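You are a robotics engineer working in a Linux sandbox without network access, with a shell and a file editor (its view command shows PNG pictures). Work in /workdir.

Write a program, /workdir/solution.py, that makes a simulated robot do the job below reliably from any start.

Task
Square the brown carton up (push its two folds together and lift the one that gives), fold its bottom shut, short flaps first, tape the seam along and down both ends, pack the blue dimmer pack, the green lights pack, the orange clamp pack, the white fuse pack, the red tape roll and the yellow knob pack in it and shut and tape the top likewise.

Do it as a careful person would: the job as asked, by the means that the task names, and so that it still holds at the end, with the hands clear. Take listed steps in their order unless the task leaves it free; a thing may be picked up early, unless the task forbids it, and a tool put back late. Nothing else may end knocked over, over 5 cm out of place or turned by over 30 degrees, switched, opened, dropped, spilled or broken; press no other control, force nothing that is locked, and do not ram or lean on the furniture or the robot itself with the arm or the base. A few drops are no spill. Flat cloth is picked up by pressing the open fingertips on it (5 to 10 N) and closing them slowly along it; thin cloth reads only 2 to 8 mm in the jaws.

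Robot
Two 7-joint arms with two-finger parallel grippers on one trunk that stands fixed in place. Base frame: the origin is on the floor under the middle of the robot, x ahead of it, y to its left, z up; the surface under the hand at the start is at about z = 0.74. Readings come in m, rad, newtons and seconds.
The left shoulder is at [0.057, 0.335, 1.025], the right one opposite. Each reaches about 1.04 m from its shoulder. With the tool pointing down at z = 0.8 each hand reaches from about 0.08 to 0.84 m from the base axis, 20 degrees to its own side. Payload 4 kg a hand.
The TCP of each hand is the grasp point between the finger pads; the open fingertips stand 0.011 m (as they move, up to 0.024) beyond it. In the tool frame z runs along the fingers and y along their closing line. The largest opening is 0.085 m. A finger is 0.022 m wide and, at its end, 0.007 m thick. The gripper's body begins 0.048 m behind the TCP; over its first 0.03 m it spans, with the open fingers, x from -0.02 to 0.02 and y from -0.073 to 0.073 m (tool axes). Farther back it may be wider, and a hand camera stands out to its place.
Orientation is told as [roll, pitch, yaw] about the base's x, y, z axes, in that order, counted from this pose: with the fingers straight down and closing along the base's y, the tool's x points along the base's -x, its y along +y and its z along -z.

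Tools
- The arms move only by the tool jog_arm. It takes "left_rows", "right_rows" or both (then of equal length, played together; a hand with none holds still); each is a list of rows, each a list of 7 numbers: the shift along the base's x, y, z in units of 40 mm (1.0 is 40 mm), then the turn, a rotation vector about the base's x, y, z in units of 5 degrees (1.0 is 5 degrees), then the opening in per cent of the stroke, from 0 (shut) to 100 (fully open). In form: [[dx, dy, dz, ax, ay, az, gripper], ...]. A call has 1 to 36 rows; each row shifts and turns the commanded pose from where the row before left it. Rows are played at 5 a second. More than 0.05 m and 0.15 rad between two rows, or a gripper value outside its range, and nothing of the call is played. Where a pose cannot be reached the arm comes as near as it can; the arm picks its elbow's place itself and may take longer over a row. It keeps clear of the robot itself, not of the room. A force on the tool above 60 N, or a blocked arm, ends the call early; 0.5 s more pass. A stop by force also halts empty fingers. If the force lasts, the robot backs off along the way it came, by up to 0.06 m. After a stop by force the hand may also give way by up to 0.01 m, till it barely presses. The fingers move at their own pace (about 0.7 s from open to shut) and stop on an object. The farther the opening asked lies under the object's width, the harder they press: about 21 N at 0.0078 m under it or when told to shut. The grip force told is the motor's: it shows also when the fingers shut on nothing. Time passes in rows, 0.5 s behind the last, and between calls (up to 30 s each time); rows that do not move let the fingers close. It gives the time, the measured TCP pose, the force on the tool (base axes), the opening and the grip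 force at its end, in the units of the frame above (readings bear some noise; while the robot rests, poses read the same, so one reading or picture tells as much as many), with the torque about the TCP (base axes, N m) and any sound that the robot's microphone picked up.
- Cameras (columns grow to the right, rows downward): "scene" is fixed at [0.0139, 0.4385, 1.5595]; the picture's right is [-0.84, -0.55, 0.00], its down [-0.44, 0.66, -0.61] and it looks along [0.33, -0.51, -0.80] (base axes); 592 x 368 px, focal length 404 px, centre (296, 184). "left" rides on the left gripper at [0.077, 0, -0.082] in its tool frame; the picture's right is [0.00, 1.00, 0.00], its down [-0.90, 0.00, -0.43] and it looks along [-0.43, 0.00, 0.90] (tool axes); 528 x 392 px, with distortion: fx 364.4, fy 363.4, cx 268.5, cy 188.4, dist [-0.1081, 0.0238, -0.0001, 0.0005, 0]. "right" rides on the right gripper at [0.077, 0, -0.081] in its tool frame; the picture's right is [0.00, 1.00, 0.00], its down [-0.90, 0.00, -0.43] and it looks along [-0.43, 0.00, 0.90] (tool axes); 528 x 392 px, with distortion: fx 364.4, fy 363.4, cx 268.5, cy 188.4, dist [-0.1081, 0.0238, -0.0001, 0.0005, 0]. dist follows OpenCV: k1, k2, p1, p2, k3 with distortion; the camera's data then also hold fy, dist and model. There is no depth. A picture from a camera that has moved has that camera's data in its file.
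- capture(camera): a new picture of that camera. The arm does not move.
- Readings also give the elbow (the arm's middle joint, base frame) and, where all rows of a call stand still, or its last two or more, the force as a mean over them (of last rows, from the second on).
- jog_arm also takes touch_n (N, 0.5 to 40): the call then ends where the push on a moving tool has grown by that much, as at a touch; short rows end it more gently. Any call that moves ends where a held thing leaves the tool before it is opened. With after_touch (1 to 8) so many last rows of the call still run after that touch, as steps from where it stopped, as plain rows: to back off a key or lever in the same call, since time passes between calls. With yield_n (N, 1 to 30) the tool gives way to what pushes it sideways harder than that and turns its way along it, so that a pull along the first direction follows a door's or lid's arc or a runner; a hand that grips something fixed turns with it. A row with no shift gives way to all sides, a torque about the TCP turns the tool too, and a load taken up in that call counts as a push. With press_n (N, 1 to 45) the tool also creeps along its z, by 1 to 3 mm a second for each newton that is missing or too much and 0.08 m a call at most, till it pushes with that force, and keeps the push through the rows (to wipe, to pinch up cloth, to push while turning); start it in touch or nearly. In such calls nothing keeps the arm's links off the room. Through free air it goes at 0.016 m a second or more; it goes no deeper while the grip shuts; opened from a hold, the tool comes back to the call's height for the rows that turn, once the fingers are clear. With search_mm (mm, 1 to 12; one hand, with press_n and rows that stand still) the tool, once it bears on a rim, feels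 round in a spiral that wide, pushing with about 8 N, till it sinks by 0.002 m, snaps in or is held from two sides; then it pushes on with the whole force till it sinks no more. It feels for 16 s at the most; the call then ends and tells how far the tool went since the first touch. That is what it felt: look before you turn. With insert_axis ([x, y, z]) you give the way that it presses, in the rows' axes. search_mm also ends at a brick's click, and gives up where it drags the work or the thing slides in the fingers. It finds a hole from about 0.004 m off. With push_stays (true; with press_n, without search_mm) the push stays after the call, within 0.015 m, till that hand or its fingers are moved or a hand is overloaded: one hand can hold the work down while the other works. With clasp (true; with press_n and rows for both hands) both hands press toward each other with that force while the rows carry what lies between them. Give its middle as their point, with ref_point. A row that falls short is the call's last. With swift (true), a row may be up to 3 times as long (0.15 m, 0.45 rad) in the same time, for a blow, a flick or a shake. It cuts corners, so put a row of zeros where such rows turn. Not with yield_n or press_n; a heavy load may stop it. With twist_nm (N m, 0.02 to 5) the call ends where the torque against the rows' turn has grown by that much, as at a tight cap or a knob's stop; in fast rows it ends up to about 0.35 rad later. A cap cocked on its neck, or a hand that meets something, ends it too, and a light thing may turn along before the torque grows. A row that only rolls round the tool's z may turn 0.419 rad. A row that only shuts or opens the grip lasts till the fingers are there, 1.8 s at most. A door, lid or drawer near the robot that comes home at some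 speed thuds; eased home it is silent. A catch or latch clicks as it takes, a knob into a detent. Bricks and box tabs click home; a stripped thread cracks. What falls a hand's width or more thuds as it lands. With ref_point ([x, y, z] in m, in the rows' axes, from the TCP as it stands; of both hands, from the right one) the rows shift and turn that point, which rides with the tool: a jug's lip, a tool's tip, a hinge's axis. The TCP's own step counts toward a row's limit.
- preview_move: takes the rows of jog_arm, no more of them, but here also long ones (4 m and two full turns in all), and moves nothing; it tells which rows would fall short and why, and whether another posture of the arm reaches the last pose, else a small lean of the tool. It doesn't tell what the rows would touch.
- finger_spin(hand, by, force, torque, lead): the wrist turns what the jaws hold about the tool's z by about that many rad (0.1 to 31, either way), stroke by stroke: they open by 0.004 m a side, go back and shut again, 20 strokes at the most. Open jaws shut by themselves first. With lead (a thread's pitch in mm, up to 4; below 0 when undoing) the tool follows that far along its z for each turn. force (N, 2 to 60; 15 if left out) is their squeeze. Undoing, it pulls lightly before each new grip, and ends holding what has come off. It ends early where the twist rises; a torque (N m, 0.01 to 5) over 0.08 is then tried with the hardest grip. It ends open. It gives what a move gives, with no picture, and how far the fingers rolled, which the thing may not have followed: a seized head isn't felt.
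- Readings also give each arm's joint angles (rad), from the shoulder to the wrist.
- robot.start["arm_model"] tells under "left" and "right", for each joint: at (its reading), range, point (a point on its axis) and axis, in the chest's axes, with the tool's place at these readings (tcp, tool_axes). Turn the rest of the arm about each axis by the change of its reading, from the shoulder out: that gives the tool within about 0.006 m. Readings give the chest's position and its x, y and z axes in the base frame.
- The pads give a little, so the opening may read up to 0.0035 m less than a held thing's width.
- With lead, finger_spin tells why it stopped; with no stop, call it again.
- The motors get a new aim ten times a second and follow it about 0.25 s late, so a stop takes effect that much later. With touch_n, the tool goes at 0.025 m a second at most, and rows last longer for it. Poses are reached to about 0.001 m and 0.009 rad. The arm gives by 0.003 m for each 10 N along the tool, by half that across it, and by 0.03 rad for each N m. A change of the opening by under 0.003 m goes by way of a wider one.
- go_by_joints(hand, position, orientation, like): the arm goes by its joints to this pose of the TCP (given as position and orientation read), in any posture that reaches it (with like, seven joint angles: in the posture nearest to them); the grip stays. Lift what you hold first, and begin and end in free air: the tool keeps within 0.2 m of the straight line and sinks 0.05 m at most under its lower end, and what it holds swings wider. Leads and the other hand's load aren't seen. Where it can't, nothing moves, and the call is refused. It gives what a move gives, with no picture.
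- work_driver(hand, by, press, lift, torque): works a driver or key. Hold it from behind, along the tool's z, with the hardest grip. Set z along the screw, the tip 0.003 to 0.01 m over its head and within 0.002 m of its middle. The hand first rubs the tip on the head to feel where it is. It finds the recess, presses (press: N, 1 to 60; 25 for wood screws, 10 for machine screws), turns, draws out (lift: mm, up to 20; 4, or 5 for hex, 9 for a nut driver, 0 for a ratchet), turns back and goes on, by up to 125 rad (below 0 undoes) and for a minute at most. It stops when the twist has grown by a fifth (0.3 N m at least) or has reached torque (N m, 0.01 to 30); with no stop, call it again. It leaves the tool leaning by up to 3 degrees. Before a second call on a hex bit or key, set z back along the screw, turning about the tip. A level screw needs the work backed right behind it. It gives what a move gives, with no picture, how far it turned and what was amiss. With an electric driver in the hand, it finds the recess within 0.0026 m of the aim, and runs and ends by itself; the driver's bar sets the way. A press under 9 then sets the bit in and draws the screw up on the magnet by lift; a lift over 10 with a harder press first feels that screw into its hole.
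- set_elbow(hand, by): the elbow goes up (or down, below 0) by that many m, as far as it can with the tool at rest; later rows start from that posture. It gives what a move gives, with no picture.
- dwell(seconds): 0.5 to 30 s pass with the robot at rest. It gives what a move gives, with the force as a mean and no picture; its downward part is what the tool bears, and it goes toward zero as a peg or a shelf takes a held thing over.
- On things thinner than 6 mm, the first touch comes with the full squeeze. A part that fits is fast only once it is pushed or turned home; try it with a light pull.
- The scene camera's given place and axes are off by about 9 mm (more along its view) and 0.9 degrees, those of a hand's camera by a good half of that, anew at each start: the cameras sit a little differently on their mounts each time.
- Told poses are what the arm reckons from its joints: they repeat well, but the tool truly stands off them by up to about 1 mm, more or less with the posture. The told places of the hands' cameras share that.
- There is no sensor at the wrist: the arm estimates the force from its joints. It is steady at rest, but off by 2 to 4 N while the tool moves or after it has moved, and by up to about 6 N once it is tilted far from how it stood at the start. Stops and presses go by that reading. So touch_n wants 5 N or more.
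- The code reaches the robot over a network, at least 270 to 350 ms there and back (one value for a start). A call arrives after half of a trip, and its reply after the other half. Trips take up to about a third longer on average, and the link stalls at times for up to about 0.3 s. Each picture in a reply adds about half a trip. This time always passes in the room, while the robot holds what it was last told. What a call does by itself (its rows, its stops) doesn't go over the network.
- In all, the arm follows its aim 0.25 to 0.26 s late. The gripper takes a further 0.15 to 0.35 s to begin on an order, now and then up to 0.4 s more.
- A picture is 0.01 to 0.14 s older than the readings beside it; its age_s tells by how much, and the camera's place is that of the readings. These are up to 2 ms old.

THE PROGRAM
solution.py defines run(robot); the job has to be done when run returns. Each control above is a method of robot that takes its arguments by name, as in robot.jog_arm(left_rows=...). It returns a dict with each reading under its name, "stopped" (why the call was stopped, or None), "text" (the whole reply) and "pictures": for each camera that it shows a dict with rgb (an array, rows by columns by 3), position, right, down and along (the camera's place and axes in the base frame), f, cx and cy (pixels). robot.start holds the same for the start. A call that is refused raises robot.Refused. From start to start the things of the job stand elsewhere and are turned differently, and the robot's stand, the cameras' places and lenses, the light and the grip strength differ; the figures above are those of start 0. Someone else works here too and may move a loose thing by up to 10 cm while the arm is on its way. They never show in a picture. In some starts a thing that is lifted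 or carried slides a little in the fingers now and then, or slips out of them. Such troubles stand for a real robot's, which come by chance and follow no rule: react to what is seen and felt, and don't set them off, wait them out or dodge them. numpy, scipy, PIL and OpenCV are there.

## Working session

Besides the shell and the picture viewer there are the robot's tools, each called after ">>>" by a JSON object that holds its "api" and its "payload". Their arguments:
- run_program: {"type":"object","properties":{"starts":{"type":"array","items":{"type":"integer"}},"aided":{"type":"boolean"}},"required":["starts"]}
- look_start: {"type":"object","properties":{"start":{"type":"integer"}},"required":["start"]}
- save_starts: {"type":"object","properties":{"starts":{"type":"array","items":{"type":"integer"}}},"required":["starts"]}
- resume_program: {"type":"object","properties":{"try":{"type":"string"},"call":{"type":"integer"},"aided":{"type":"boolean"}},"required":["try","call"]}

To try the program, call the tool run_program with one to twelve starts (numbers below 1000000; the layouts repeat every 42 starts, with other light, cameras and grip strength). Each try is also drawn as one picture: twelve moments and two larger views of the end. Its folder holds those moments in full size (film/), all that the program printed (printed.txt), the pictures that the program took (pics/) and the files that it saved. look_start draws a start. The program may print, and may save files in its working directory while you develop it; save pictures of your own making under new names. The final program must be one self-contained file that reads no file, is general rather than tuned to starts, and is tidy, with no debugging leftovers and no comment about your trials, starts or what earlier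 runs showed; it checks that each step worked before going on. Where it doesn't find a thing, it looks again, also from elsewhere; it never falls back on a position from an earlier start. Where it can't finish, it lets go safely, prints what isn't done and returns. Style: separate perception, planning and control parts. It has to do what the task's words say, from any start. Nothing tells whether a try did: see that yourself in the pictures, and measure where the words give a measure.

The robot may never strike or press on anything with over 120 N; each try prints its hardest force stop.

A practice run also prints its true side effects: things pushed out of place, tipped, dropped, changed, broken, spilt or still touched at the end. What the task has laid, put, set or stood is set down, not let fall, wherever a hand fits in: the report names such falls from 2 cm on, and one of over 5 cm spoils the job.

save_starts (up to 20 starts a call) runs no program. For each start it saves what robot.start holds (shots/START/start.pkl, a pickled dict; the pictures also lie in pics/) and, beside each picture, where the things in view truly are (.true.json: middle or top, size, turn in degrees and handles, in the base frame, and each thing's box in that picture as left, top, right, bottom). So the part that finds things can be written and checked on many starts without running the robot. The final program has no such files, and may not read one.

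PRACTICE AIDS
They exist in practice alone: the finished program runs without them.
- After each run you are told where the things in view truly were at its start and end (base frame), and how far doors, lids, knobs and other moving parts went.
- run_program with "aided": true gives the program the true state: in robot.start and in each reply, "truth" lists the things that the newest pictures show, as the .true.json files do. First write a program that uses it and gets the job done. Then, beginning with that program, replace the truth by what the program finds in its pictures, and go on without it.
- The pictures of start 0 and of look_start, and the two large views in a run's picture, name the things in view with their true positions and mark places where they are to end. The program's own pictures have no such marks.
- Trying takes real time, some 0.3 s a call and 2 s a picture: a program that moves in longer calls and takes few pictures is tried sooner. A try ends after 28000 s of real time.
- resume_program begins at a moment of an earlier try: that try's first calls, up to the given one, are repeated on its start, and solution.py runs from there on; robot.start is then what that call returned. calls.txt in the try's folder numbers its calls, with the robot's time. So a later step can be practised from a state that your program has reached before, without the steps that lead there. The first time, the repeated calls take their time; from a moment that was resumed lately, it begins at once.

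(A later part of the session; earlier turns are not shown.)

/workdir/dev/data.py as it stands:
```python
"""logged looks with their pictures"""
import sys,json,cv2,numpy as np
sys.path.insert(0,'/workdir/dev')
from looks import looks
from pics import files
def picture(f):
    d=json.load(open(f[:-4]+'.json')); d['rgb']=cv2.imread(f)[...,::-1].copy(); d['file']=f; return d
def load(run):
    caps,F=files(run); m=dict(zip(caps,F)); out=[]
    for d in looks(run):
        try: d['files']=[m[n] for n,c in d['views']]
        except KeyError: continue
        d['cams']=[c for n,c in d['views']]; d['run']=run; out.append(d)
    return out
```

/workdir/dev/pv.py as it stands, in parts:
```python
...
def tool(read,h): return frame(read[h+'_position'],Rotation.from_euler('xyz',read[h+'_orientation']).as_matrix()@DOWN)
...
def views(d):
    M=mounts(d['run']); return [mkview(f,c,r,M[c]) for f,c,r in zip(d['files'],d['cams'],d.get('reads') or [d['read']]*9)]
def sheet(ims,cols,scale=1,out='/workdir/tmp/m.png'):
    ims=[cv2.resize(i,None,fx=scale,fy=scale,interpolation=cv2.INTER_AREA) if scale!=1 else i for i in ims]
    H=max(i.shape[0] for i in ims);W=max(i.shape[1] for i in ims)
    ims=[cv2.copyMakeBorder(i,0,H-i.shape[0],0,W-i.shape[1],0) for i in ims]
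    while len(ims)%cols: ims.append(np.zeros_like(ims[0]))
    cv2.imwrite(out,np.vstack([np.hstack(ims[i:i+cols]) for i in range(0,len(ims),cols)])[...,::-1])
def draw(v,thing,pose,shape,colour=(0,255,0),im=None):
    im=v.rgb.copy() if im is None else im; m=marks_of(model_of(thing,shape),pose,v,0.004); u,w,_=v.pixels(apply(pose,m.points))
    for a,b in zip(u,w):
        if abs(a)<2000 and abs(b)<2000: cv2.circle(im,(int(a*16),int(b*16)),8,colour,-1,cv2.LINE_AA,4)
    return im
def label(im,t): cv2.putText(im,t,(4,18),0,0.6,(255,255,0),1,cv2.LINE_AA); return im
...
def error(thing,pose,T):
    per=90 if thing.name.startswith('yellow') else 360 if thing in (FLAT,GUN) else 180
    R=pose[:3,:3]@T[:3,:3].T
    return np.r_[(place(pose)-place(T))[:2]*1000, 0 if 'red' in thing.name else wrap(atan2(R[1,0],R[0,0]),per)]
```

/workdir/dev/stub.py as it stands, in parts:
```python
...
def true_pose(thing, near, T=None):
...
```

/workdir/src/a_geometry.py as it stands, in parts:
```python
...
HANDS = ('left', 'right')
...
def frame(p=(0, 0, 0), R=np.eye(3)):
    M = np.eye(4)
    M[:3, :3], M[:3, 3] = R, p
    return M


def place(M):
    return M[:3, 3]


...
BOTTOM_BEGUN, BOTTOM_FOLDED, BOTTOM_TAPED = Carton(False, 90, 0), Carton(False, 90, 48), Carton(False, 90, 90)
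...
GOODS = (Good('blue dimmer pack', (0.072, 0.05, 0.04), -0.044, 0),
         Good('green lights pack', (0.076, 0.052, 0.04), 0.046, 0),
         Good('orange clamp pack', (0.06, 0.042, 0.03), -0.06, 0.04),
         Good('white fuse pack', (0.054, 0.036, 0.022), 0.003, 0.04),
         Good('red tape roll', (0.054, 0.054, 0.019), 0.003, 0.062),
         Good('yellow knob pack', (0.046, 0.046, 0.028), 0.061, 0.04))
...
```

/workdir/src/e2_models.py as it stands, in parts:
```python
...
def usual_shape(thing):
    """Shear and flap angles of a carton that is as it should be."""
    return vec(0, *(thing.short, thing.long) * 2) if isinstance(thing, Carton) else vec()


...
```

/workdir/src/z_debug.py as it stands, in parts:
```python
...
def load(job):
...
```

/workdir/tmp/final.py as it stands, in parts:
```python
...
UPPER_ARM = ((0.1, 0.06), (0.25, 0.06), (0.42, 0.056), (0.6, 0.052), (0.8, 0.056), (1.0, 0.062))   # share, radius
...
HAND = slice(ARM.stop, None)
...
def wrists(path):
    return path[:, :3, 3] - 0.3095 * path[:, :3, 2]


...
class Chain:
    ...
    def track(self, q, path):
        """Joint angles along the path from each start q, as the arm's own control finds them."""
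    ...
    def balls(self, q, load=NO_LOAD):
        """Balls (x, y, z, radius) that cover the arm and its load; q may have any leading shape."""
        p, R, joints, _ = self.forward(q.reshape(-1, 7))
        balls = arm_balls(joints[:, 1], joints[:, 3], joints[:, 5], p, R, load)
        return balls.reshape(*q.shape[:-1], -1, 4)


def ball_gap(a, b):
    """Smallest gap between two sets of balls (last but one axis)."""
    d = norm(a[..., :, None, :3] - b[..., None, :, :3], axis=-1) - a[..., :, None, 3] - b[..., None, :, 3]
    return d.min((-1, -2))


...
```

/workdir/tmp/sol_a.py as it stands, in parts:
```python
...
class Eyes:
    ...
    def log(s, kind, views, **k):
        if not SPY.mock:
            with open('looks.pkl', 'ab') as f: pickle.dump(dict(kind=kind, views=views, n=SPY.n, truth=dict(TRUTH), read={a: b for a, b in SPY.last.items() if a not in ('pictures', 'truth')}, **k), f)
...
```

```bash
cd /workdir && cat src/b_planning.py
```

```text
# ---------------------------------------------------------------- planning

# Balls that cover the hand (x, y, z in the tool frame, radius): wrist, cameras, links, fingertips.
HAND_BALLS = np.array([
    (0, 0, -0.25, 0.046), (0, 0, -0.18, 0.046), (0, 0, -0.11, 0.046), (-0.035, 0, -0.09, 0.025),
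    (0.05, 0.02, -0.17, 0.03), (0.05, -0.02, -0.17, 0.03), (0.075, 0, -0.09, 0.027),
    (0, 0.042, -0.055, 0.026), (0, -0.042, -0.055, 0.026), (0, 0.03, 0, 0.016), (0, -0.03, 0, 0.016)])
UPPER_ARM = ((0.1, 0.06), (0.25, 0.06), (0.42, 0.056), (0.6, 0.052), (0.8, 0.056), (1.0, 0.062))   # share, radius
FOREARM = ((0.25, 0.052), (0.5, 0.048), (0.75, 0.048), (1.0, 0.052))
ARM = slice(0, len(UPPER_ARM) + len(FOREARM) + 1)       # links and wrist among an arm's balls
HAND = slice(ARM.stop, None)
TIPS = slice(ARM.stop + len(HAND_BALLS) - 3, ARM.stop + len(HAND_BALLS) - 1)
NO_LOAD = np.zeros((0, 4))
BARRED = 100.0                                          # cost of a plan that can't be carried out

GOOD = 1.0                                              # cost below which no better plan is sought
DETOUR = vec(1, 1, 0.5, 1, 0.5, 1, 0.5)                 # how far each joint may stray on a detour
SWINGS = ((0, 0, 0), (0.1, 0, 0), (0.1, 0.1, 0), (0.05, 0.04, 8), (0.16, 0, 30), (0.16, 0.04, 30))    # lift, sink, detours tried
LOST = 0.04                                             # miss (m, rad) at which an arm has lost its path

# How a hand gets to a way's start: through the poses `lead`, then by its joints through `postures`.
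Plan = namedtuple('Plan', 'cost way lead postures lead_balls work_balls')


class Way:
    """One way to do a move with one hand: named stages of poses, from free air on.

    `then` holds the ways that follow it, each after the elbow has been set anew; `goal` is where it leaves its thing.
    """

    def __init__(self, cost=0.0, then=(), goal=None, **stages):
        self.cost, self.then, self.goal = cost, then, goal
        self.stages = {name: np.reshape(poses, (-1, 4, 4)) for name, poses in stages.items()}
        self.path = np.concatenate(list(self.stages.values()))

    def __getitem__(self, stage):
        return self.stages[stage]

    def at(self, pose):
        """This way, laid out in a thing's own frame, for that thing at `pose`."""
        return Way(self.cost, [way.at(pose) for way in self.then], **{n: pose @ s for n, s in self.stages.items()})


def placed(ways, pose):
    return {hand: [way.at(pose) for way in ways[hand]] for hand in ways}


def shortfall(value, wanted, least, scale):
    """Cost of a margin that is smaller than wanted."""
    return np.maximum(0, wanted - value) / scale + BARRED * (value < least)


def awkward(q):
    """Cost of ending in a posture from which other moves are hard to reach: shoulder wound up, wrist bent backward."""
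    return 2 * np.maximum(0, np.abs(q[:, 0]) - 1.5) + 2.5 * (q[:, 5] < 0)


def wrists(path):
    return path[:, :3, 3] - 0.3095 * path[:, :3, 2]


def arm_balls(shoulder, elbow, wrist, p, R, load):
    """Balls (x, y, z, radius) that cover an arm, its hand at the places p with the axes R, and its load."""
    links = [a + (b - a) * share for a, b, link in ((shoulder, elbow, UPPER_ARM), (elbow, wrist, FOREARM))
             for share, _ in link]
    hand = np.vstack([HAND_BALLS, load])
    centres = np.concatenate([np.stack(links, 1), p[:, None] + hand[:, :3] @ R.transpose(0, 2, 1)], 1)
    radii = np.concatenate([[r for _, r in UPPER_ARM + FOREARM], hand[:, 3]])
    return np.concatenate([centres, np.broadcast_to(radii[:, None], (len(p), len(radii), 1))], 2)


class Chain:
    """Kinematics of one arm, for many joint vectors at once."""

    def __init__(self, model, chest):
        self.home = np.array(model['at'])
        self.limits = np.array(model['range'])
        self.points = np.array(model['point']) + chest
        self.axes = np.array([unit(np.array(a)) for a in model['axis']])
        u, _, vt = np.linalg.svd(np.array(model['tool_axes']).T)
        self.tool = frame(np.array(model['tcp']) + chest, u @ vt)
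        self.skew = np.array([np.cross(np.eye(3), a) for a in self.axes])
        self.shoulder = self.points[1]
        self.upper, self.fore = norm(self.points[3] - self.points[1]), norm(self.points[5] - self.points[3])

    def forward(self, q):
        """Tool places, tool axes, joint places and joint axes."""
        d = (q - self.home)[..., None, None]
        turns = np.eye(3) + np.sin(d) * self.skew + (1 - np.cos(d)) * (self.skew @ self.skew)
        R, t = np.broadcast_to(np.eye(3), (len(q), 3, 3)), np.zeros((len(q), 3))
        joints, axes = np.empty((2, len(q), 7, 3))
        for i in range(7):
            joints[:, i], axes[:, i] = R @ self.points[i] + t, R @ self.axes[i]
            R = R @ turns[:, i]
            t = joints[:, i] - R @ self.points[i]
        return R @ place(self.tool) + t, R @ self.tool[:3, :3], joints, axes

    def step(self, q, goal, damping=1e-5):
        """One least-squares step toward the goal, and the miss before it."""
        p, R, joints, axes = self.forward(q)
        J = np.concatenate([np.cross(axes, p[:, None] - joints), axes], 2)
        miss = np.hstack([place(goal) - p, Rotation.from_matrix(goal[:3, :3] @ R.transpose(0, 2, 1)).as_rotvec()])
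        dq = (J @ np.linalg.solve(J.transpose(0, 2, 1) @ J + damping * np.eye(6), miss[..., None]))[..., 0]
        return q + dq / np.maximum(1, 2 * np.abs(dq).max(1, keepdims=True)), np.abs(miss).max(1)

    def margin(self, q):
        return np.minimum(q - self.limits[:, 0], self.limits[:, 1] - q).min(-1)

    def reaches(self, path):
        """A quick test: does the wrist stay within the arm's span?"""
        span = norm(wrists(np.asarray(path)) - self.shoulder, axis=1)
        return span.min() > 0.252 and span.max() < 0.728

    def elbows(self, path, swivels):
        """Where the elbow is along the path, turned from its highest place by each of the swivels."""
        line = wrists(path) - self.shoulder
        span = norm(line, axis=1, keepdims=True)
        line = line / span
        up = EZ - line * line[:, 2:]
        up /= norm(up, axis=1, keepdims=True)
        foot = (self.upper ** 2 - self.fore ** 2 + span ** 2) / (2 * span)
        out = cos(swivels)[:, None, None] * up + sin(swivels)[:, None, None] * np.cross(line, up)
        return self.shoulder + line * foot + out * np.sqrt(self.upper ** 2 - foot ** 2)

    def elbow_choices(self, q, pose):
        """For each posture, those that come of raising or lowering the elbow with the tool at rest; and by how much."""
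        way = np.repeat((1, -1), len(q))[:, None]
        postures = [np.vstack([q, q])]
        for _ in range(12):
            p, _, joints, axes = self.forward(postures[-1])
            free = np.linalg.svd(np.concatenate([np.cross(axes, p[:, None] - joints), axes], 2))[0][:, :, -1]
            rise = (np.cross(axes[:, :3], joints[:, 3:4] - joints[:, :3])[..., 2] * free[:, :3]).sum(1, keepdims=True)
            moved = self.step(postures[-1] + 0.16 * way * np.sign(rise) * free, pose)[0]
            postures.append(np.where((self.margin(moved)[:, None] > 0.08) & (np.abs(rise) > 0.012), moved, postures[-1]))
        postures = np.concatenate(np.split(np.stack(postures, 1)[:, ::2], 2), 1)
        heights = self.forward(postures.reshape(-1, 7))[2][:, 3, 2].reshape(len(q), -1)
        return postures, heights - heights[:, :1]

    def postures(self, goal, tries=120):
        q = np.random.default_rng(0).uniform(*self.limits.T, (tries, 7))
        for i in range(20):
            q, miss = self.step(q, goal, 1e-3 if i < 15 else 1e-5)
        q = wrap(q, 2 * np.pi)
        return q[(miss < 1e-3) & (self.margin(q) > 0.06)]

    def track(self, q, path):
        """Joint angles along the path from each start q, as the arm's own control finds them."""
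        course, worst = [], np.zeros(len(q))
        for goal in path:
            q, _ = self.step(q, goal)
            q, miss = self.step(q, goal)
            course.append(q)
            worst = np.maximum(worst, miss)
        return np.stack(course, 1), worst

    def balls(self, q, load=NO_LOAD):
        """Balls (x, y, z, radius) that cover the arm and its load; q may have any leading shape."""
        p, R, joints, _ = self.forward(q.reshape(-1, 7))
        balls = arm_balls(joints[:, 1], joints[:, 3], joints[:, 5], p, R, load)
        return balls.reshape(*q.shape[:-1], -1, 4)


def ball_gap(a, b):
    """Smallest gap between two sets of balls (last but one axis)."""
    d = norm(a[..., :, None, :3] - b[..., None, :, :3], axis=-1) - a[..., :, None, 3] - b[..., None, :, 3]
    return d.min((-1, -2))


def apart(a, b):
    """Cost of two arms coming so near to each other."""
    return shortfall(np.min(ball_gap(a, b)), 0.045, 0.008, 0.025)


class Room:
    """What the arms must keep clear of: the robot's stand, the table, the wall, the unseen air above, named blocks."""

    def __init__(self):
        self.front_x, self.wall_y = 0.2, -0.68
        self.blocks = {}

    def put(self, name, pose, size):
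        self.blocks[name] = inverse(pose), np.asarray(size) / 2

    def drop(self, name):
        self.blocks.pop(name, None)

    def gap(self, balls, but=()):
        p = balls[..., :3]
        x, y, z = np.moveaxis(p, -1, 0)
        gaps = [y - self.wall_y, np.hypot(x + 0.05, y) - 0.04, np.maximum(0.6 - x, 1.45 - z),
                np.hypot(np.hypot(x - 0.06, np.abs(y) - 0.33), np.maximum(z - 0.96, 0)) - 0.05]
        if 'table' not in but:
            gaps.append(z - TABLE_Z)
        for name, (into, half) in self.blocks.items():
            if name not in but:
                out = np.abs(apply(into, p)) - half
                gaps.append(norm(np.maximum(out, 0), axis=-1) + np.minimum(out.max(-1), 0))
        return np.minimum.reduce(gaps) - balls[..., 3]


class Planner:
    """Chooses among ways to do a move, and finds the postures and approaches for it."""

    def __init__(self, start, room):
        self.room = room
        self.chains = {h: Chain(start['arm_model'][h], np.array(start['chest position'])) for h in HANDS}

    def margins(self, balls, joint_margin, touches):
        """What has to stay large along a course: (margin, wanted, least, scale of its cost)."""
        hand = (0.035, 0.008, 0.02) if touches is None else (0.015, -0.004, 0.015)
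        return [(self.room.gap(balls[:, :, 2:ARM.stop]).min(2), 0.06, 0.015, 0.03),
                (self.room.gap(balls[:, :, HAND], touches or ()).min(2), *hand),
                (ball_gap(balls[:, :, :len(UPPER_ARM)], balls[:, :, HAND]), 0.05, 0.015, 0.02),
                (joint_margin, 0.25, 0.05, 0.12)]

    def rate(self, hand, course, load, touches=None):
        """Cost of each joint course, and its balls.

        `touches` names what the hand works on. Without it the course leads through the air,
        and it is enough that no margin gets smaller than it is at the course's ends.
        """
        chain = self.chains[hand]
        balls = chain.balls(course, load)
        margins = self.margins(balls, chain.margin(course), touches)
        if touches is None:
            ends = [np.minimum(m[:, 0], np.maximum(m[:, -1], 0)) for m, *_ in margins]
            margins = [(m, np.minimum(wanted, end), np.minimum(least, end - 0.15 * scale), scale)
                       for end, (m, wanted, least, scale) in zip(ends, margins)]
        cost = sum(shortfall(m.min(1), *limits) for m, *limits in margins)
        if course.shape[1] > 1:
            cost += shortfall(-np.abs(np.diff(course, axis=1)).max((1, 2)), -0.3, -0.9, 0.15)
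        return cost, balls

    def rate_work(self, hand, q, way, path, load, touches):
        """Cost of doing a way, whose fine path is given, from each posture q; and the balls along that path."""
        chain = self.chains[hand]
        course, miss = chain.track(q, path)
        cost, balls = self.rate(hand, course, load, touches)
        cost += way.cost + BARRED * (miss > LOST) + awkward(course[:, -1])
        if way.then:
            cost[np.argsort(cost)[10:]] = BARRED
            hopeful = cost < BARRED
            q = course[hopeful, -1]
            for sequel in way.then if hopeful.any() else ():
                more, _, q = self.rate_sequel(hand, q, sequel, load, touches)
                cost[hopeful] += more
        return cost, balls

    def rate_sequel(self, hand, q, way, load, touches):
        """For each posture: the cost of a way after the best change of the elbow's height, that change, the last posture."""
        chain = self.chains[hand]
        postures, rises = chain.elbow_choices(q, way.path[0])
        course, miss = chain.track(postures.reshape(-1, 7), refine(way.path)[0])
        cost = (self.rate(hand, course, load, touches)[0] + BARRED * (miss > LOST)).reshape(rises.shape) + np.abs(rises)
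        best = np.arange(len(q)), cost.argmin(1)
        return cost[best], rises[best], course[:, -1].reshape(postures.shape)[best]

    def ease(self, hand, way, load, touches):
        """A quick guess at a way's cost, for an arm that has the best of a few elbow places at each pose."""
        chain, path = self.chains[hand], np.concatenate([part.path for part in (way, *way.then)])
        if not chain.reaches(path):
            return BARRED
        swivels = np.arange(-40, 61, 20) * -SIDE[hand]
        elbow, poses = chain.elbows(path, swivels).reshape(-1, 3), np.tile(path, (len(swivels), 1, 1))
        wrist = wrists(poses)
        balls = arm_balls(chain.shoulder, elbow, wrist, poses[:, :3, 3], poses[:, :3, :3], load)
        bend = np.arccos(np.clip(((wrist - elbow) * poses[:, :3, 2]).sum(1) / chain.fore, -1, 1))
        spare = np.minimum(chain.limits[5, 1] - bend, 8 * (0.735 - norm(wrist - chain.shoulder, axis=1)))
        cost = sum(shortfall(m, *limits) for m, *limits in self.margins(balls[:, None], spare[:, None], touches))
        return way.cost + (cost.reshape(len(swivels), -1) + np.abs(swivels)[:, None] / 400).min(0).max()

    def ease_of(self, ways, touches, load=NO_LOAD):
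        """The same for a move: each hand takes its easiest way."""
        return sum(min(self.ease(hand, way, load, touches) for way in ways[hand]) for hand in ways)

    def rate_pair(self, ways, touches, loads):
        """Cost of a two-handed move from the best postures, however these are reached."""
        fine, options = iter(refine(*(way.path for h in HANDS for way in ways[h]))), []
        for h in HANDS:
            starts = [(self.chains[h].postures(path[0]), way, path) for way, path in zip(ways[h], fine) if self.chains[h].reaches(path)]
            rated = [self.rate_work(h, *start, loads[h], touches) for start in starts if len(start[0])]
            if not rated:
                return BARRED
            options.append([np.concatenate([part[i][np.argsort(part[0])[:4]] for part in rated]) for i in (0, 1)])
        (left, left_balls), (right, right_balls) = options
        return min(a + b + apart(A, B) for a, A in zip(left, left_balls) for b, B in zip(right, right_balls))

    def squeeze(self, poses, touches):
        """Cost of how near a hand comes to things at these poses."""
        balls = np.concatenate([np.column_stack([apply(pose, HAND_BALLS[:, :3]), HAND_BALLS[:, 3]]) for pose in poses])
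        return shortfall(self.room.gap(balls, touches).min(), 0.02, -0.006, 0.012)

    def leads(self, hand, start, goal):
        """Ways through the air from one pose to another: straight, over, or back toward the arm's own side."""
        twist = np.degrees(turn_between(start, goal)[2])
        home = vec(0.36, 0.22 * SIDE[hand], 1.12)
        for extra in (0, -360 * np.sign(twist)) if abs(twist) > 80 else (0,):
            for lift, pull in ((0, 0), (0.09, 0), (0.05, 0.45), (0.1, 0.8)):
                vias = [blend(start, goal, share) for share in (0.25, 0.5, 0.75)]
                yield [frame(place(M) + EZ * lift + (home - place(M)) * pull, rz(extra * (i + 1) / 4) @ M[:3, :3])
                       for i, M in enumerate(vias)] + [goal] if extra or lift else [goal]

    def direct_plans(self, hand, q0, start, way, path, load, touches):
        """Plans that go through the air to the start of a fine path in the posture the arm has."""
        chain, found = self.chains[hand], []
        for lead in self.leads(hand, start, path[0]):
            fine, = refine([start] + lead)
            if chain.reaches(fine[1:]):
                course, miss = chain.track(q0[None], fine)
                lead_cost, lead_balls = self.rate(hand, course, load)
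                if miss[0] > LOST or lead_cost[0] > BARRED:
                    continue
                work_cost, work_balls = self.rate_work(hand, course[:, -1], way, path, load, touches)
                cost = lead_cost[0] + work_cost[0] + 0.012 * len(fine)
                found.append(Plan(cost, way, lead, [], lead_balls[0], work_balls[0]))
                if cost < GOOD:
                    break
        return found

    def swung_plans(self, hand, q0, start, way, path, load, touches, other=None):
        """Plans that swing the arm by its joints into another posture for the path, if need be round the `other` arm."""
        chain, found = self.chains[hand], []
        postures = chain.postures(path[0])
        if not len(postures):
            return found
        work_cost, work_balls = self.rate_work(hand, postures, way, path, load, touches)
        work_cost += 0.3 + 0.25 * np.abs(postures - q0).max(1)
        keep = np.array([i for i in np.argsort(work_cost)[:12] if work_cost[i] < BARRED], int)
        for lift, sink, detours in SWINGS if len(keep) else ():
            up, down = refine([start, raised(start, lift)])[0], refine([path[0], raised(path[0], sink)])[0]
            (before, miss_up), (after, miss_down) = chain.track(q0[None], up), chain.track(postures[keep], down)
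            i, after, miss_down = (np.repeat(a, max(detours, 1), 0) for a in (keep, after, miss_down))
            first, last = np.repeat(before[:, -1:], len(i), 0), after[:, -1:]
            via = (first + last) / 2 + np.random.default_rng(0).normal(0, 0.45 * bool(detours), first.shape) * DETOUR
            if detours:     # some come in from their own side
                via[::2] = last[::2] + 0.3 * (via - (first + last) / 2)[::2] - 0.7 * np.eye(7)[0]
            swings = [a + (b - a) * np.linspace(0, 1, 12)[:, None] for a, b in ((first, via), (via, last))]
            course = np.concatenate([np.repeat(before, len(i), 0), *swings, after[:, ::-1]], 1)
            cost, balls = self.rate(hand, course, load)
            cost += work_cost[i] + BARRED * (np.maximum(miss_up, miss_down) > LOST) + lift + sink + 0.5 * bool(detours)
            for j in np.flatnonzero(cost < BARRED) if other is not None else ():
                cost[j] += apart(balls[j], other)
            found += [Plan(cost[j], way, up[-1:] if lift else [], [via[j, 0], last[j, 0]] if detours else [last[j, 0]],
                           balls[j], work_balls[i[j]]) for j in np.argsort(cost)[:6]]
            if cost.min() < (BARRED if detours else work_cost.min() + 0.4):
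                break
        return found

    def choose(self, arms, ways, touches):
        """The best of the ways for one hand or both: (cost, [(hand, plan), ...] in the order to approach)."""
        ways = {h: [way for way in ways[h] if self.chains[h].reaches(way.path)] for h in ways}
        if not all(ways.values()):
            return BARRED, None
        fine = iter(refine(*(way.path for h in ways for way in ways[h])))
        ways = {h: [(way, next(fine)) for way in ways[h]] for h in ways}
        now = {h: self.chains[h].balls(arms.joints(h), arms.load[h]) for h in HANDS}
        plans, best = {h: [] for h in ways}, (BARRED, None)

        for effort in ('direct', 'swung', 'swung round'):
            others = {h: plans[h][0].work_balls[0] if plans.get(h) else now[h] for h in HANDS}
            for h in ways:
                search = {'direct': self.direct_plans, 'swung': self.swung_plans,
                          'swung round': functools.partial(self.swung_plans, other=others[OTHER[h]])}[effort]
                found = [plan for way, path in ways[h]
                         for plan in cheapest(search(h, arms.joints(h), arms.aim[h], way, path, arms.load[h], touches), 6)]
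                plans[h] = cheapest(plans[h], 14) + cheapest(found, 14)
            best = best_order(plans, now, best)
            if best[0] < (GOOD * len(ways) if effort == 'direct' else BARRED):
                break
        return best


def cheapest(plans, count):
    return sorted((plan for plan in plans if plan.cost < BARRED), key=lambda plan: plan.cost)[:count]


def best_order(plans, now, best):
    """The plans, one for each hand, and their order, that keep the arms apart and cost least, if less than `best`."""
    for chosen in itertools.product(*plans.values()):
        cost = sum(plan.cost for plan in chosen)
        for order in itertools.permutations(zip(plans, chosen)) if cost < best[0] else ():
            (first, a), (_, b) = order[0], order[-1]
            clash = apart(a.lead_balls, now[OTHER[first]])
            if len(order) == 2:
                clash += apart(b.lead_balls, a.work_balls[0]) + apart(a.work_balls, b.work_balls)
            else:
                clash += apart(a.work_balls, now[OTHER[first]])
            if cost + clash < best[0]:
                best = (cost + clash, order)
    return best
```

```bash
cd /workdir/tmp && cat > v1.py <<'E'
"""v1.py run n1 n2 ...: draws logged fits (green) and truth (red)"""
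exec(open('/workdir/dev/pv.py').read())
run=sys.argv[1]; ns=list(map(int,sys.argv[2:])); ims=[]
for d in load(run):
    if d['n'] in ns and d['kind'] in ('find','is_at'):
        v=views(d)[-1]; th=globals().get(d['thing']) or [g for g in GOODS if g.name==d['thing']][0]
        im=v.rgb.copy()
        if not os.environ.get('RAW'):
            im=draw(v,th,d['fit'][0],d['fit'][1])
            try: im=draw(v,th,true_pose(th,d['fit'][0],d['truth']),usual_shape(th),(255,0,0),im)
            except Exception as e: pass
        ims.append(label(im,f"{d['n']} {d['thing']} {d['kind']}"))
sheet(ims,3 if len(ims)>4 else 2)
E
python3 v1.py 064_start93 53 64 75 77 81 98
```

```text
(no output)
```

View /workdir/tmp/m.png

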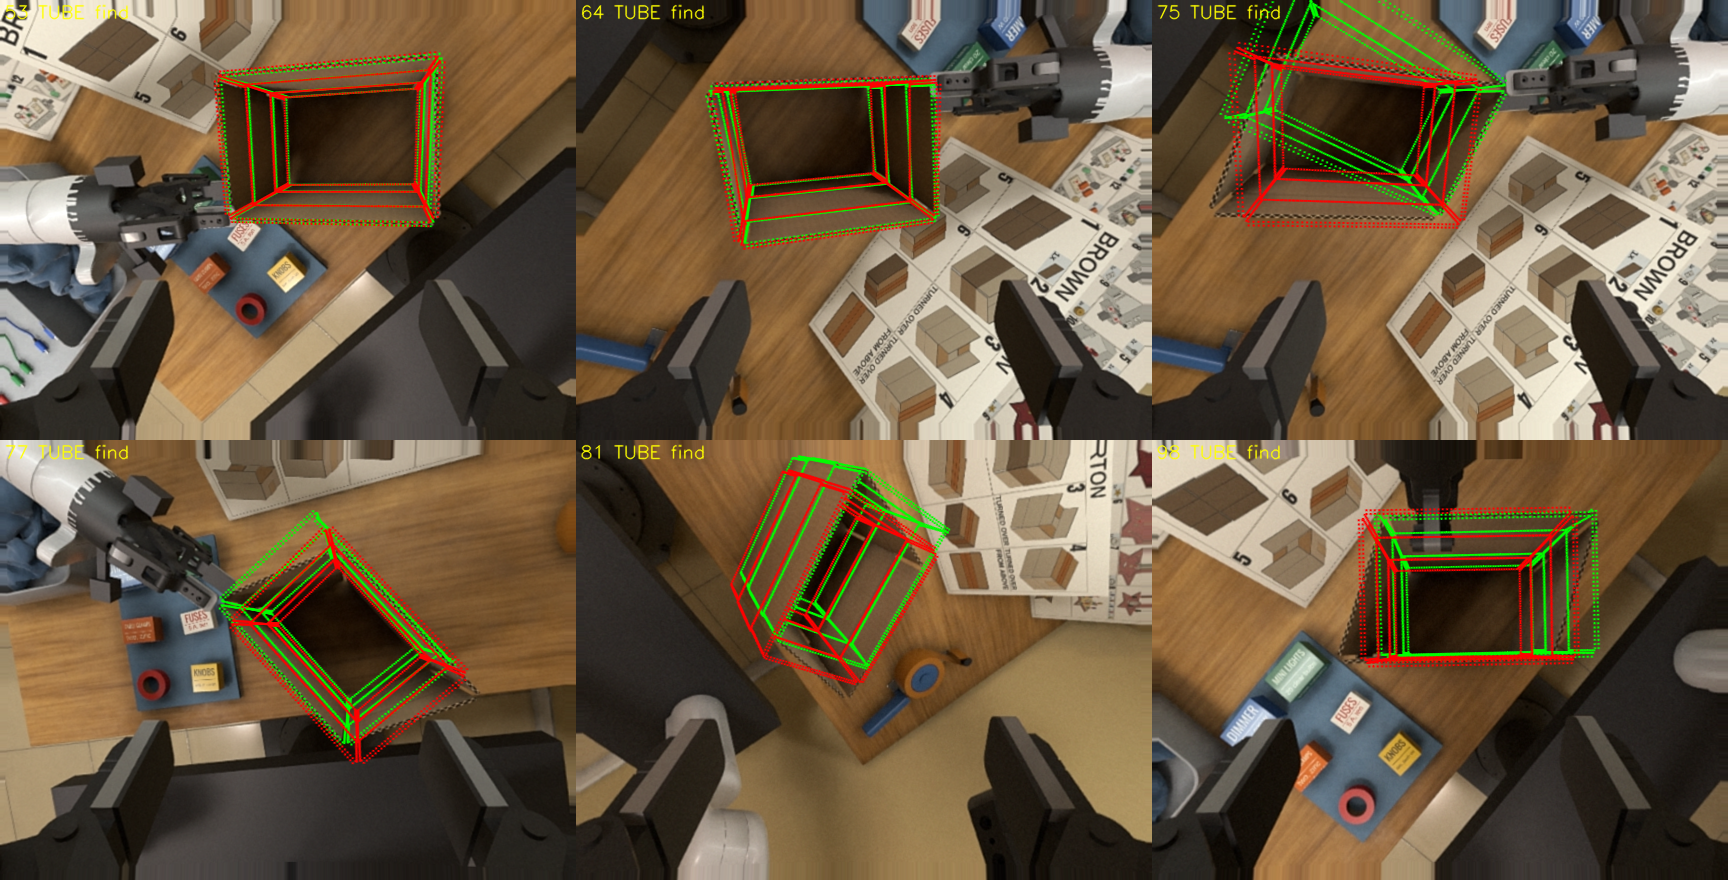

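```bash
cd /workdir/tmp && cat > f1.py <<'E'
exec(open('/workdir/dev/pv.py').read())
from numpy import array
def show(run,n):
    L={}
    for l in open(f'/workdir/runs/{run}/log.txt'):
        x=eval(l,{'array':np.array,'np':np}); L[x[0]]=x
    prev=L[max(k for k in L if k<n)][3]; _,name,k,r=L[n]
    print(run,n,r['stopped'][:70])
    for h in HANDS:
        print(' ',h,'q before',np.round(prev[h+'_joint angles'],2),'after',np.round(r[h+'_joint angles'],2),'elbow',r[h+'_elbow'],'p',prev[h+'_position'],r[h+'_position'])
        M=tool(prev,h); path=[]
        for row in k[h+'_rows']:
            M=frame(place(M)+0.04*np.array(row[:3]),Rotation.from_rotvec(np.radians(5)*np.array(row[3:6])).as_matrix()@M[:3,:3]); path.append(M)
        c,miss=PL.chains[h].track(np.array([prev[h+'_joint angles']]),path[:14]); L[h]=(c[0],path)
        b=PL.chains[h].balls(c[0])
        print('    own gap',ball_gap(b[:,:len(UPPER_ARM)],b[:,HAND]).round(3))
        print('    q11',c[0][10].round(2),'z',path[10][:3,2].round(2),'x',path[10][:3,0].round(2),'p',place(path[10]).round(3), 'wrist',wrists(np.array(path[10:11])).round(3))
    print('    arms gap',ball_gap(PL.chains['left'].balls(L['left'][0]),PL.chains['right'].balls(L['right'][0])).round(3))
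for a in sys.argv[1:]: r,n=a.split(':'); show(r,int(n))
E
python3 f1.py 064_start86:90 064_start86:95 064_start92:87 064_start94:103 064_start94:122; grep -h "hardest\|force" ../runs/064_start86/printed.txt | head; grep -n "" ../runs/064_start86/calls.txt | sed -n 95,110p | cut -c1-200
```

```text
064_start86 90 stopped in row 11 (right hand): the force on the tool passed its limit
  left q before [ 0.57  0.18 -0.18  1.9  -0.22  0.57 -2.68] after [ 0.69  0.36 -0.12  1.81 -0.2   0.47 -2.73] elbow [0.1769, 0.2401, 1.419] p [0.3948, -0.0348, 1.018] [0.4264, -0.0917, 0.9766]
    own gap [0.254 0.261 0.268 0.275 0.281 0.288 0.294 0.298 0.302 0.304 0.305 0.306 0.307 0.307]
    q11 [ 0.69  0.44 -0.14  1.79 -0.16  0.41 -2.76] z [ 0.25 -0.43 -0.87] x [-0.43  0.75 -0.5 ] p [ 0.435 -0.107  0.946] wrist [[0.358 0.027 1.214]]
  right q before [-0.4   0.67 -0.56  1.23 -0.14  1.55 -1.12] after [-0.36  0.62 -0.56  1.45 -0.16  1.32 -1.15] elbow [0.2832, -0.422, 1.3701] p [0.5211, -0.2533, 1.0188] [0.4985, -0.2147, 0.9775]
    own gap [0.246 0.248 0.25  0.252 0.254 0.255 0.256 0.257 0.259 0.26  0.261 0.262 0.263 0.263]
    q11 [-0.33  0.65 -0.57  1.53 -0.17  1.23 -1.16] z [-0.25  0.43 -0.87] x [ 0.43 -0.75 -0.5 ] p [ 0.48  -0.184  0.946] wrist [[ 0.557 -0.319  1.214]]
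    arms gap [0.222 0.2   0.179 0.158 0.135 0.112 0.094 0.079 0.066 0.06  0.057 0.056 0.054 0.054]
064_start86 95 stopped in row 11 (right hand): the force on the tool passed its limit
  left q before [ 0.6   0.18 -0.15  1.91 -0.24  0.57 -2.66] after [ 0.71  0.36 -0.09  1.81 -0.21  0.48 -2.72] elbow [0.1759, 0.2381, 1.4189] p [0.3935, -0.0354, 1.0187] [0.4265, -0.0905, 0.9753]
    own gap [0.254 0.261 0.268 0.274 0.281 0.288 0.293 0.298 0.302 0.304 0.305 0.306 0.307 0.307]
    q11 [ 0.71  0.44 -0.11  1.79 -0.19  0.41 -2.73] z [ 0.25 -0.43 -0.87] x [-0.43  0.75 -0.5 ] p [ 0.435 -0.107  0.946] wrist [[0.358 0.027 1.214]]
  right q before [-0.4   0.67 -0.56  1.23 -0.14  1.56 -1.13] after [-0.35  0.61 -0.53  1.45 -0.16  1.32 -1.15] elbow [0.2802, -0.417, 1.3729] p [0.5194, -0.2533, 1.0192] [0.4994, -0.2179, 0.9774]
    own gap [0.246 0.248 0.25  0.252 0.254 0.255 0.256 0.257 0.259 0.26  0.261 0.262 0.263 0.263]
    q11 [-0.33  0.65 -0.58  1.53 -0.16  1.23 -1.16] z [-0.25  0.43 -0.87] x [ 0.43 -0.75 -0.5 ] p [ 0.48  -0.184  0.946] wrist [[ 0.557 -0.319  1.214]]
    arms gap [0.222 0.2   0.179 0.158 0.135 0.112 0.094 0.079 0.066 0.06  0.057 0.056 0.054 0.054]
064_start92 87 stopped in row 11 (right hand): the force on the tool passed its limit
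  left q before [-0.41  1.19 -2.04  1.96  1.14  1.22  2.31] after [-0.27  1.25 -1.88  1.88  1.28  1.13  2.34] elbow [0.439, 0.451, 1.1629] p [0.373, 0.0192, 1.0174] [0.4085, -0.037, 0.9754]
    own gap [0.198 0.205 0.213 0.22  0.225 0.23  0.235 0.238 0.242 0.244 0.245 0.246 0.247 0.247]
    q11 [-0.23  1.3  -1.82  1.86  1.35  1.11  2.32] z [ 0.03 -0.58 -0.81] x [-0.62  0.63 -0.47] p [ 0.419 -0.052  0.945] wrist [[0.41  0.128 1.197]]
  right q before [-0.17  0.6  -0.3   1.28 -0.29  1.54 -1.04] after [-0.1   0.56 -0.29  1.48 -0.32  1.31 -1.07] elbow [0.2781, -0.3572, 1.383] p [0.5057, -0.2002, 1.0192] [0.4836, -0.161, 0.9778]
    own gap [0.248 0.249 0.251 0.253 0.254 0.254 0.256 0.257 0.259 0.26  0.261 0.262 0.263 0.263]
    q11 [-0.06  0.59 -0.33  1.55 -0.33  1.23 -1.07] z [-0.28  0.42 -0.87] x [ 0.48 -0.72 -0.5 ] p [ 0.462 -0.13   0.946] wrist [[ 0.547 -0.259  1.214]]
    arms gap [0.224 0.202 0.18  0.158 0.136 0.113 0.095 0.079 0.067 0.061 0.058 0.057 0.055 0.055]
064_start94 103 stopped in row 9 (right hand): the force on the tool passed its limit 
  left q before [ 0.33  0.66 -0.58  1.31  0.12  1.   -1.61] after [ 0.39  0.67 -0.56  1.39  0.15  0.85 -1.68] elbow [0.3021, 0.237, 1.356] p [0.4839, -0.0958, 0.9798] [0.4691, -0.1268, 0.9523]
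    own gap [0.292 0.294 0.295 0.297 0.299 0.301 0.303 0.305 0.307 0.308 0.309 0.309 0.309 0.309]
    q11 [ 0.5   0.72 -0.45  1.46  0.24  0.77 -1.77] z [ 0.08 -0.27 -0.96] x [ 0.69  0.71 -0.14] p [ 0.467 -0.115  0.892] wrist [[ 0.441 -0.031  1.189]]
  right q before [ 1.26  0.52  1.84  2.15 -0.78  1.47 -1.46] after [ 1.14  0.57  1.64  2.16 -0.92  1.41 -1.42] elbow [0.168, -0.124, 1.375] p [0.3406, -0.2342, 0.98] [0.3701, -0.2086, 0.9501]
    own gap [0.124 0.128 0.131 0.134 0.135 0.136 0.136 0.137 0.142 0.139 0.137 0.137 0.137 0.137]
    q11 [ 1.08  0.73  1.53  2.19 -0.96  1.37 -1.39] z [-0.07  0.28 -0.96] x [-0.7  -0.7  -0.15] p [ 0.358 -0.215  0.892] wrist [[ 0.38  -0.301  1.189]]
    arms gap [0.113 0.097 0.084 0.071 0.064 0.057 0.054 0.051 0.044 0.052 0.06  0.06  0.06  0.06 ]
064_start94 122 stopped in row 10 (right hand): the force on the tool passed its limit
  left q before [ 0.29  0.7  -0.66  1.28  0.18  1.03 -1.62] after [ 0.38  0.7  -0.61  1.38  0.19  0.85 -1.69] elbow [0.313, 0.2369, 1.3479] p [0.4873, -0.0999, 0.9795] [0.469, -0.1299, 0.944]
    own gap [0.29  0.291 0.293 0.295 0.297 0.299 0.301 0.303 0.305 0.306 0.307 0.307 0.307 0.307]
    q11 [ 0.45  0.75 -0.53  1.43  0.29  0.8  -1.78] z [ 0.07 -0.28 -0.96] x [ 0.71  0.68 -0.15] p [ 0.47  -0.119  0.892] wrist [[ 0.449 -0.032  1.188]]
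  right q before [ 1.27  0.51  1.83  2.15 -0.78  1.45 -1.5 ] after [ 1.14  0.6   1.61  2.13 -0.92  1.4  -1.49] elbow [0.1728, -0.1142, 1.3681] p [0.3428, -0.2308, 0.9797] [0.3725, -0.2071, 0.9425]
    own gap [0.125 0.129 0.132 0.135 0.136 0.138 0.138 0.139 0.143 0.141 0.138 0.138 0.138 0.138]
    q11 [ 1.08  0.71  1.52  2.18 -0.96  1.35 -1.43] z [-0.06  0.28 -0.96] x [-0.72 -0.68 -0.15] p [ 0.361 -0.212  0.892] wrist [[ 0.38  -0.299  1.188]]
    arms gap [0.11  0.093 0.08  0.068 0.061 0.054 0.05  0.048 0.041 0.049 0.057 0.057 0.057 0.057]
95:95 307.3 s jog_arm
96:96 309.4 s jog_arm
97:97 310.8 s jog_arm
98:98 311.2 s capture
99:99 311.7 s capture
100:100 315.9 s jog_arm
101:101 316.3 s capture
102:102 322.9 s jog_arm
103:103 323.5 s capture
104:104 324.1 s capture
105:105 331.7 s jog_arm
106:106 336.3 s jog_arm
107:107 339.9 s jog_arm
108:108 340.3 s capture
109:109 346.0 s jog_arm
110:110 346.4 s capture
```

```bash
cd /workdir/tmp && cat > f2.py <<'E'
exec(open('/workdir/dev/pv.py').read())
for run in sorted(os.listdir('/workdir/runs')):
    if run<'054': continue
    try: L=load(run)
    except Exception: continue
    seen=0
    for d in L:
        if d['kind']=='find' and d['thing']=='BOTTOM_BEGUN':
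            T={n[13:]:(x['now'],d['n']-x['at']) for n,x in d['truth'].items() if n.startswith('brown') and 'now' in x and ('bottom' in n or 'left wall' in n)}
            err=error(BOTTOM_BEGUN,d['fit'][0],true_pose(BOTTOM_BEGUN,d['fit'][0],d['truth']))
            R=d['fit'][0][:2,:2]
            print(run,d['n'],d['fit'][1].round(),'err in box',(R.T@err[:2]).round(),' '.join(f"{k.split()[0][0]}{k.split()[1][0]}={v[0]:.0f}{'' if v[1]<2 else '?'}" for k,v in sorted(T.items())))
E
python3 f2.py; RAW=1 python3 v1.py 064_start86 86 94 99 101
```

```text
054_start54 89 [ 3. 91.  1. 81. -5.] err in box [-1. -4.] bb=-8 fb=-7 lb=92 lw=87 rb=81
054_start58 94 [  2.  92. -11.  88.  -4.] err in box [-1. -3.] bb=-7 fb=-7 lb=90 lw=87 rb=94
054_start59 89 [  2.  86. -10.  87.  -5.] err in box [-2. -2.] bb=-8 fb=-8 lb=84 lw=87 rb=88
054_start60 87 [  2.  84. -10.  89.  -5.] err in box [-0. -5.] bb=-8 fb=-7 lb=85 lw=88 rb=86
054_start62 87 [ 1. 84. -8. 86. -5.] err in box [-2. -2.] bb=-7 fb=-7 lb=91 lw=88 rb=82
054_start63 85 [ 2. 89. -8. 92. -5.] err in box [ 0. -1.] bb=-7 fb=-6 lb=96 lw=87 rb=95
054_start64 93 [  2.  89. -11.  90.  -5.] err in box [ 2. -1.] bb=-7 fb=-8 lb=84 lw=87 rb=89
055_start107 78 [  2.  85. -11.  90.  -4.] err in box [ 0. -5.] bb=-8 fb=-7 lb=84 lw=87 rb=91
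055_start66 73 [ 2. 91.  4. 88. -8.] err in box [ 1. -1.] bb=-8 fb=-8 lb=84 lw=87 rb=93
055_start68 83 [  1.  86. -11.  90.  -4.] err in box [-0. -3.] bb=-7 fb=-7 lb=84 lw=87 rb=93
055_start69 102 [  2.  88. -10.  91.  -5.] err in box [ 0. -2.] bb=-8 fb=-8 lb=91 lw=87 rb=93
055_start70 85 [ 3. 93.  3. 93. -8.] err in box [ 1. -0.] bb=-8 fb=-7 lb=91 lw=87 rb=94
055_start71 79 [  1.  84. -10.  88.  -4.] err in box [-0. -4.] bb=-8 fb=-7 lb=83 lw=87 rb=87
055_start72 85 [ 2. 90. -9. 90. -6.] err in box [-0. -1.] bb=-8 fb=-8 lb=93 lw=87 rb=96
055_start73 94 [ 3. 91.  2. 88. -5.] err in box [ 1. -2.] bb=-8 fb=-8 lb=94 lw=87 rb=96
055_start74 80 [  2.  85. -11.  88.  -5.] err in box [-0. -2.] bb=-7 fb=-8 lb=86 lw=87 rb=85
061_start76 81 [ 2. 83. -8. 84. -8.] err in box [-0. -1.] bb=-8 fb=-7 lb=83 lw=87 rb=86
061_start78 84 [  2.  93. -11.  91.  -4.] err in box [-1. -5.] bb=-7 fb=-7 lb=94 lw=87 rb=96
061_start79 91 [  2.  93. -12.  88.  -4.] err in box [-0. -3.] bb=-7 fb=-8 lb=93 lw=87 rb=95
061_start80 88 [  1.  90. -11.  81.  -5.] err in box [ 1. -4.] bb=-8 fb=-7 lb=83 lw=87 rb=87
061_start81 84 [  0.  92. -10.  90.  -4.] err in box [ 0. -3.] bb=-8 fb=-8 lb=93 lw=87 rb=94
061_start82 93 [ 2. 88.  1. 93. -5.] err in box [ 1. -3.] bb=-8 fb=-7 lb=83 lw=87 rb=88
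061_start83 73 [  1.  88. -11.  90.  -3.] err in box [ 0. -5.] bb=-8 fb=-7 lb=93 lw=87 rb=96
061_start84 98 [ 0. 93.  0. 86. -1.] err in box [-0. -5.] bb=-7 fb=-8 lb=90 lw=87 rb=93
061_start85 77 [  2.  87. -11.  91.  -3.] err in box [-1. -6.] bb=-8 fb=-6 lb=89 lw=87 rb=84
064_start86 86 [ 2. 84. -9. 90. -5.] err in box [1. 0.] bb=-7 fb=-8 lb=81 lw=87 rb=88
064_start86 101 [ 0. 90. 10. 88. 11.] err in box [1. 1.] bb=10 fb=10 lb=81 lw=88 rb=88
064_start88 87 [ 2. 85. -7. 89. -8.] err in box [-0. -1.] bb=-8 fb=-7 lb=90 lw=87 rb=94
064_start89 86 [ 2. 88. -8. 94. -8.] err in box [-0.  0.] bb=-8 fb=-8 lb=91 lw=87 rb=94
064_start90 85 [ 2. 86. -8. 92. -7.] err in box [-1. -2.] bb=-8 fb=-7 lb=84 lw=87 rb=93
064_start91 90 [ 3. 93. -7. 94. -7.] err in box [-0. -1.] bb=-8 fb=-7 lb=94 lw=87 rb=95
064_start92 83 [ 2. 78. -9. 88. -7.] err in box [-1. -1.] bb=-7 fb=-8 lb=81 lw=87 rb=90
064_start92 93 [ 2. 82.  9. 90. 10.] err in box [-0.  0.] bb=10 fb=9 lb=82 lw=88 rb=89
064_start92 95 [ 1. 80.  7. 90. 10.] err in box [ 0. -1.] bb=10 fb=9 lb=82 lw=88 rb=89
064_start93 176 [ 3. 82. -8. 86. -6.] err in box [-0. -1.] bb=-8 fb=-7 lb=82 lw=87 rb=92
064_start94 133 [  3.  91. -14.  88.  -9.] err in box [-1. -3.] bb=-12 fb=-13 lb=93 lw=87 rb=95
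064_start95 94 [ 3. 92. -7. 84. -7.] err in box [ 1. -0.] bb=-7 fb=-7 lb=90 lw=87 rb=94
```

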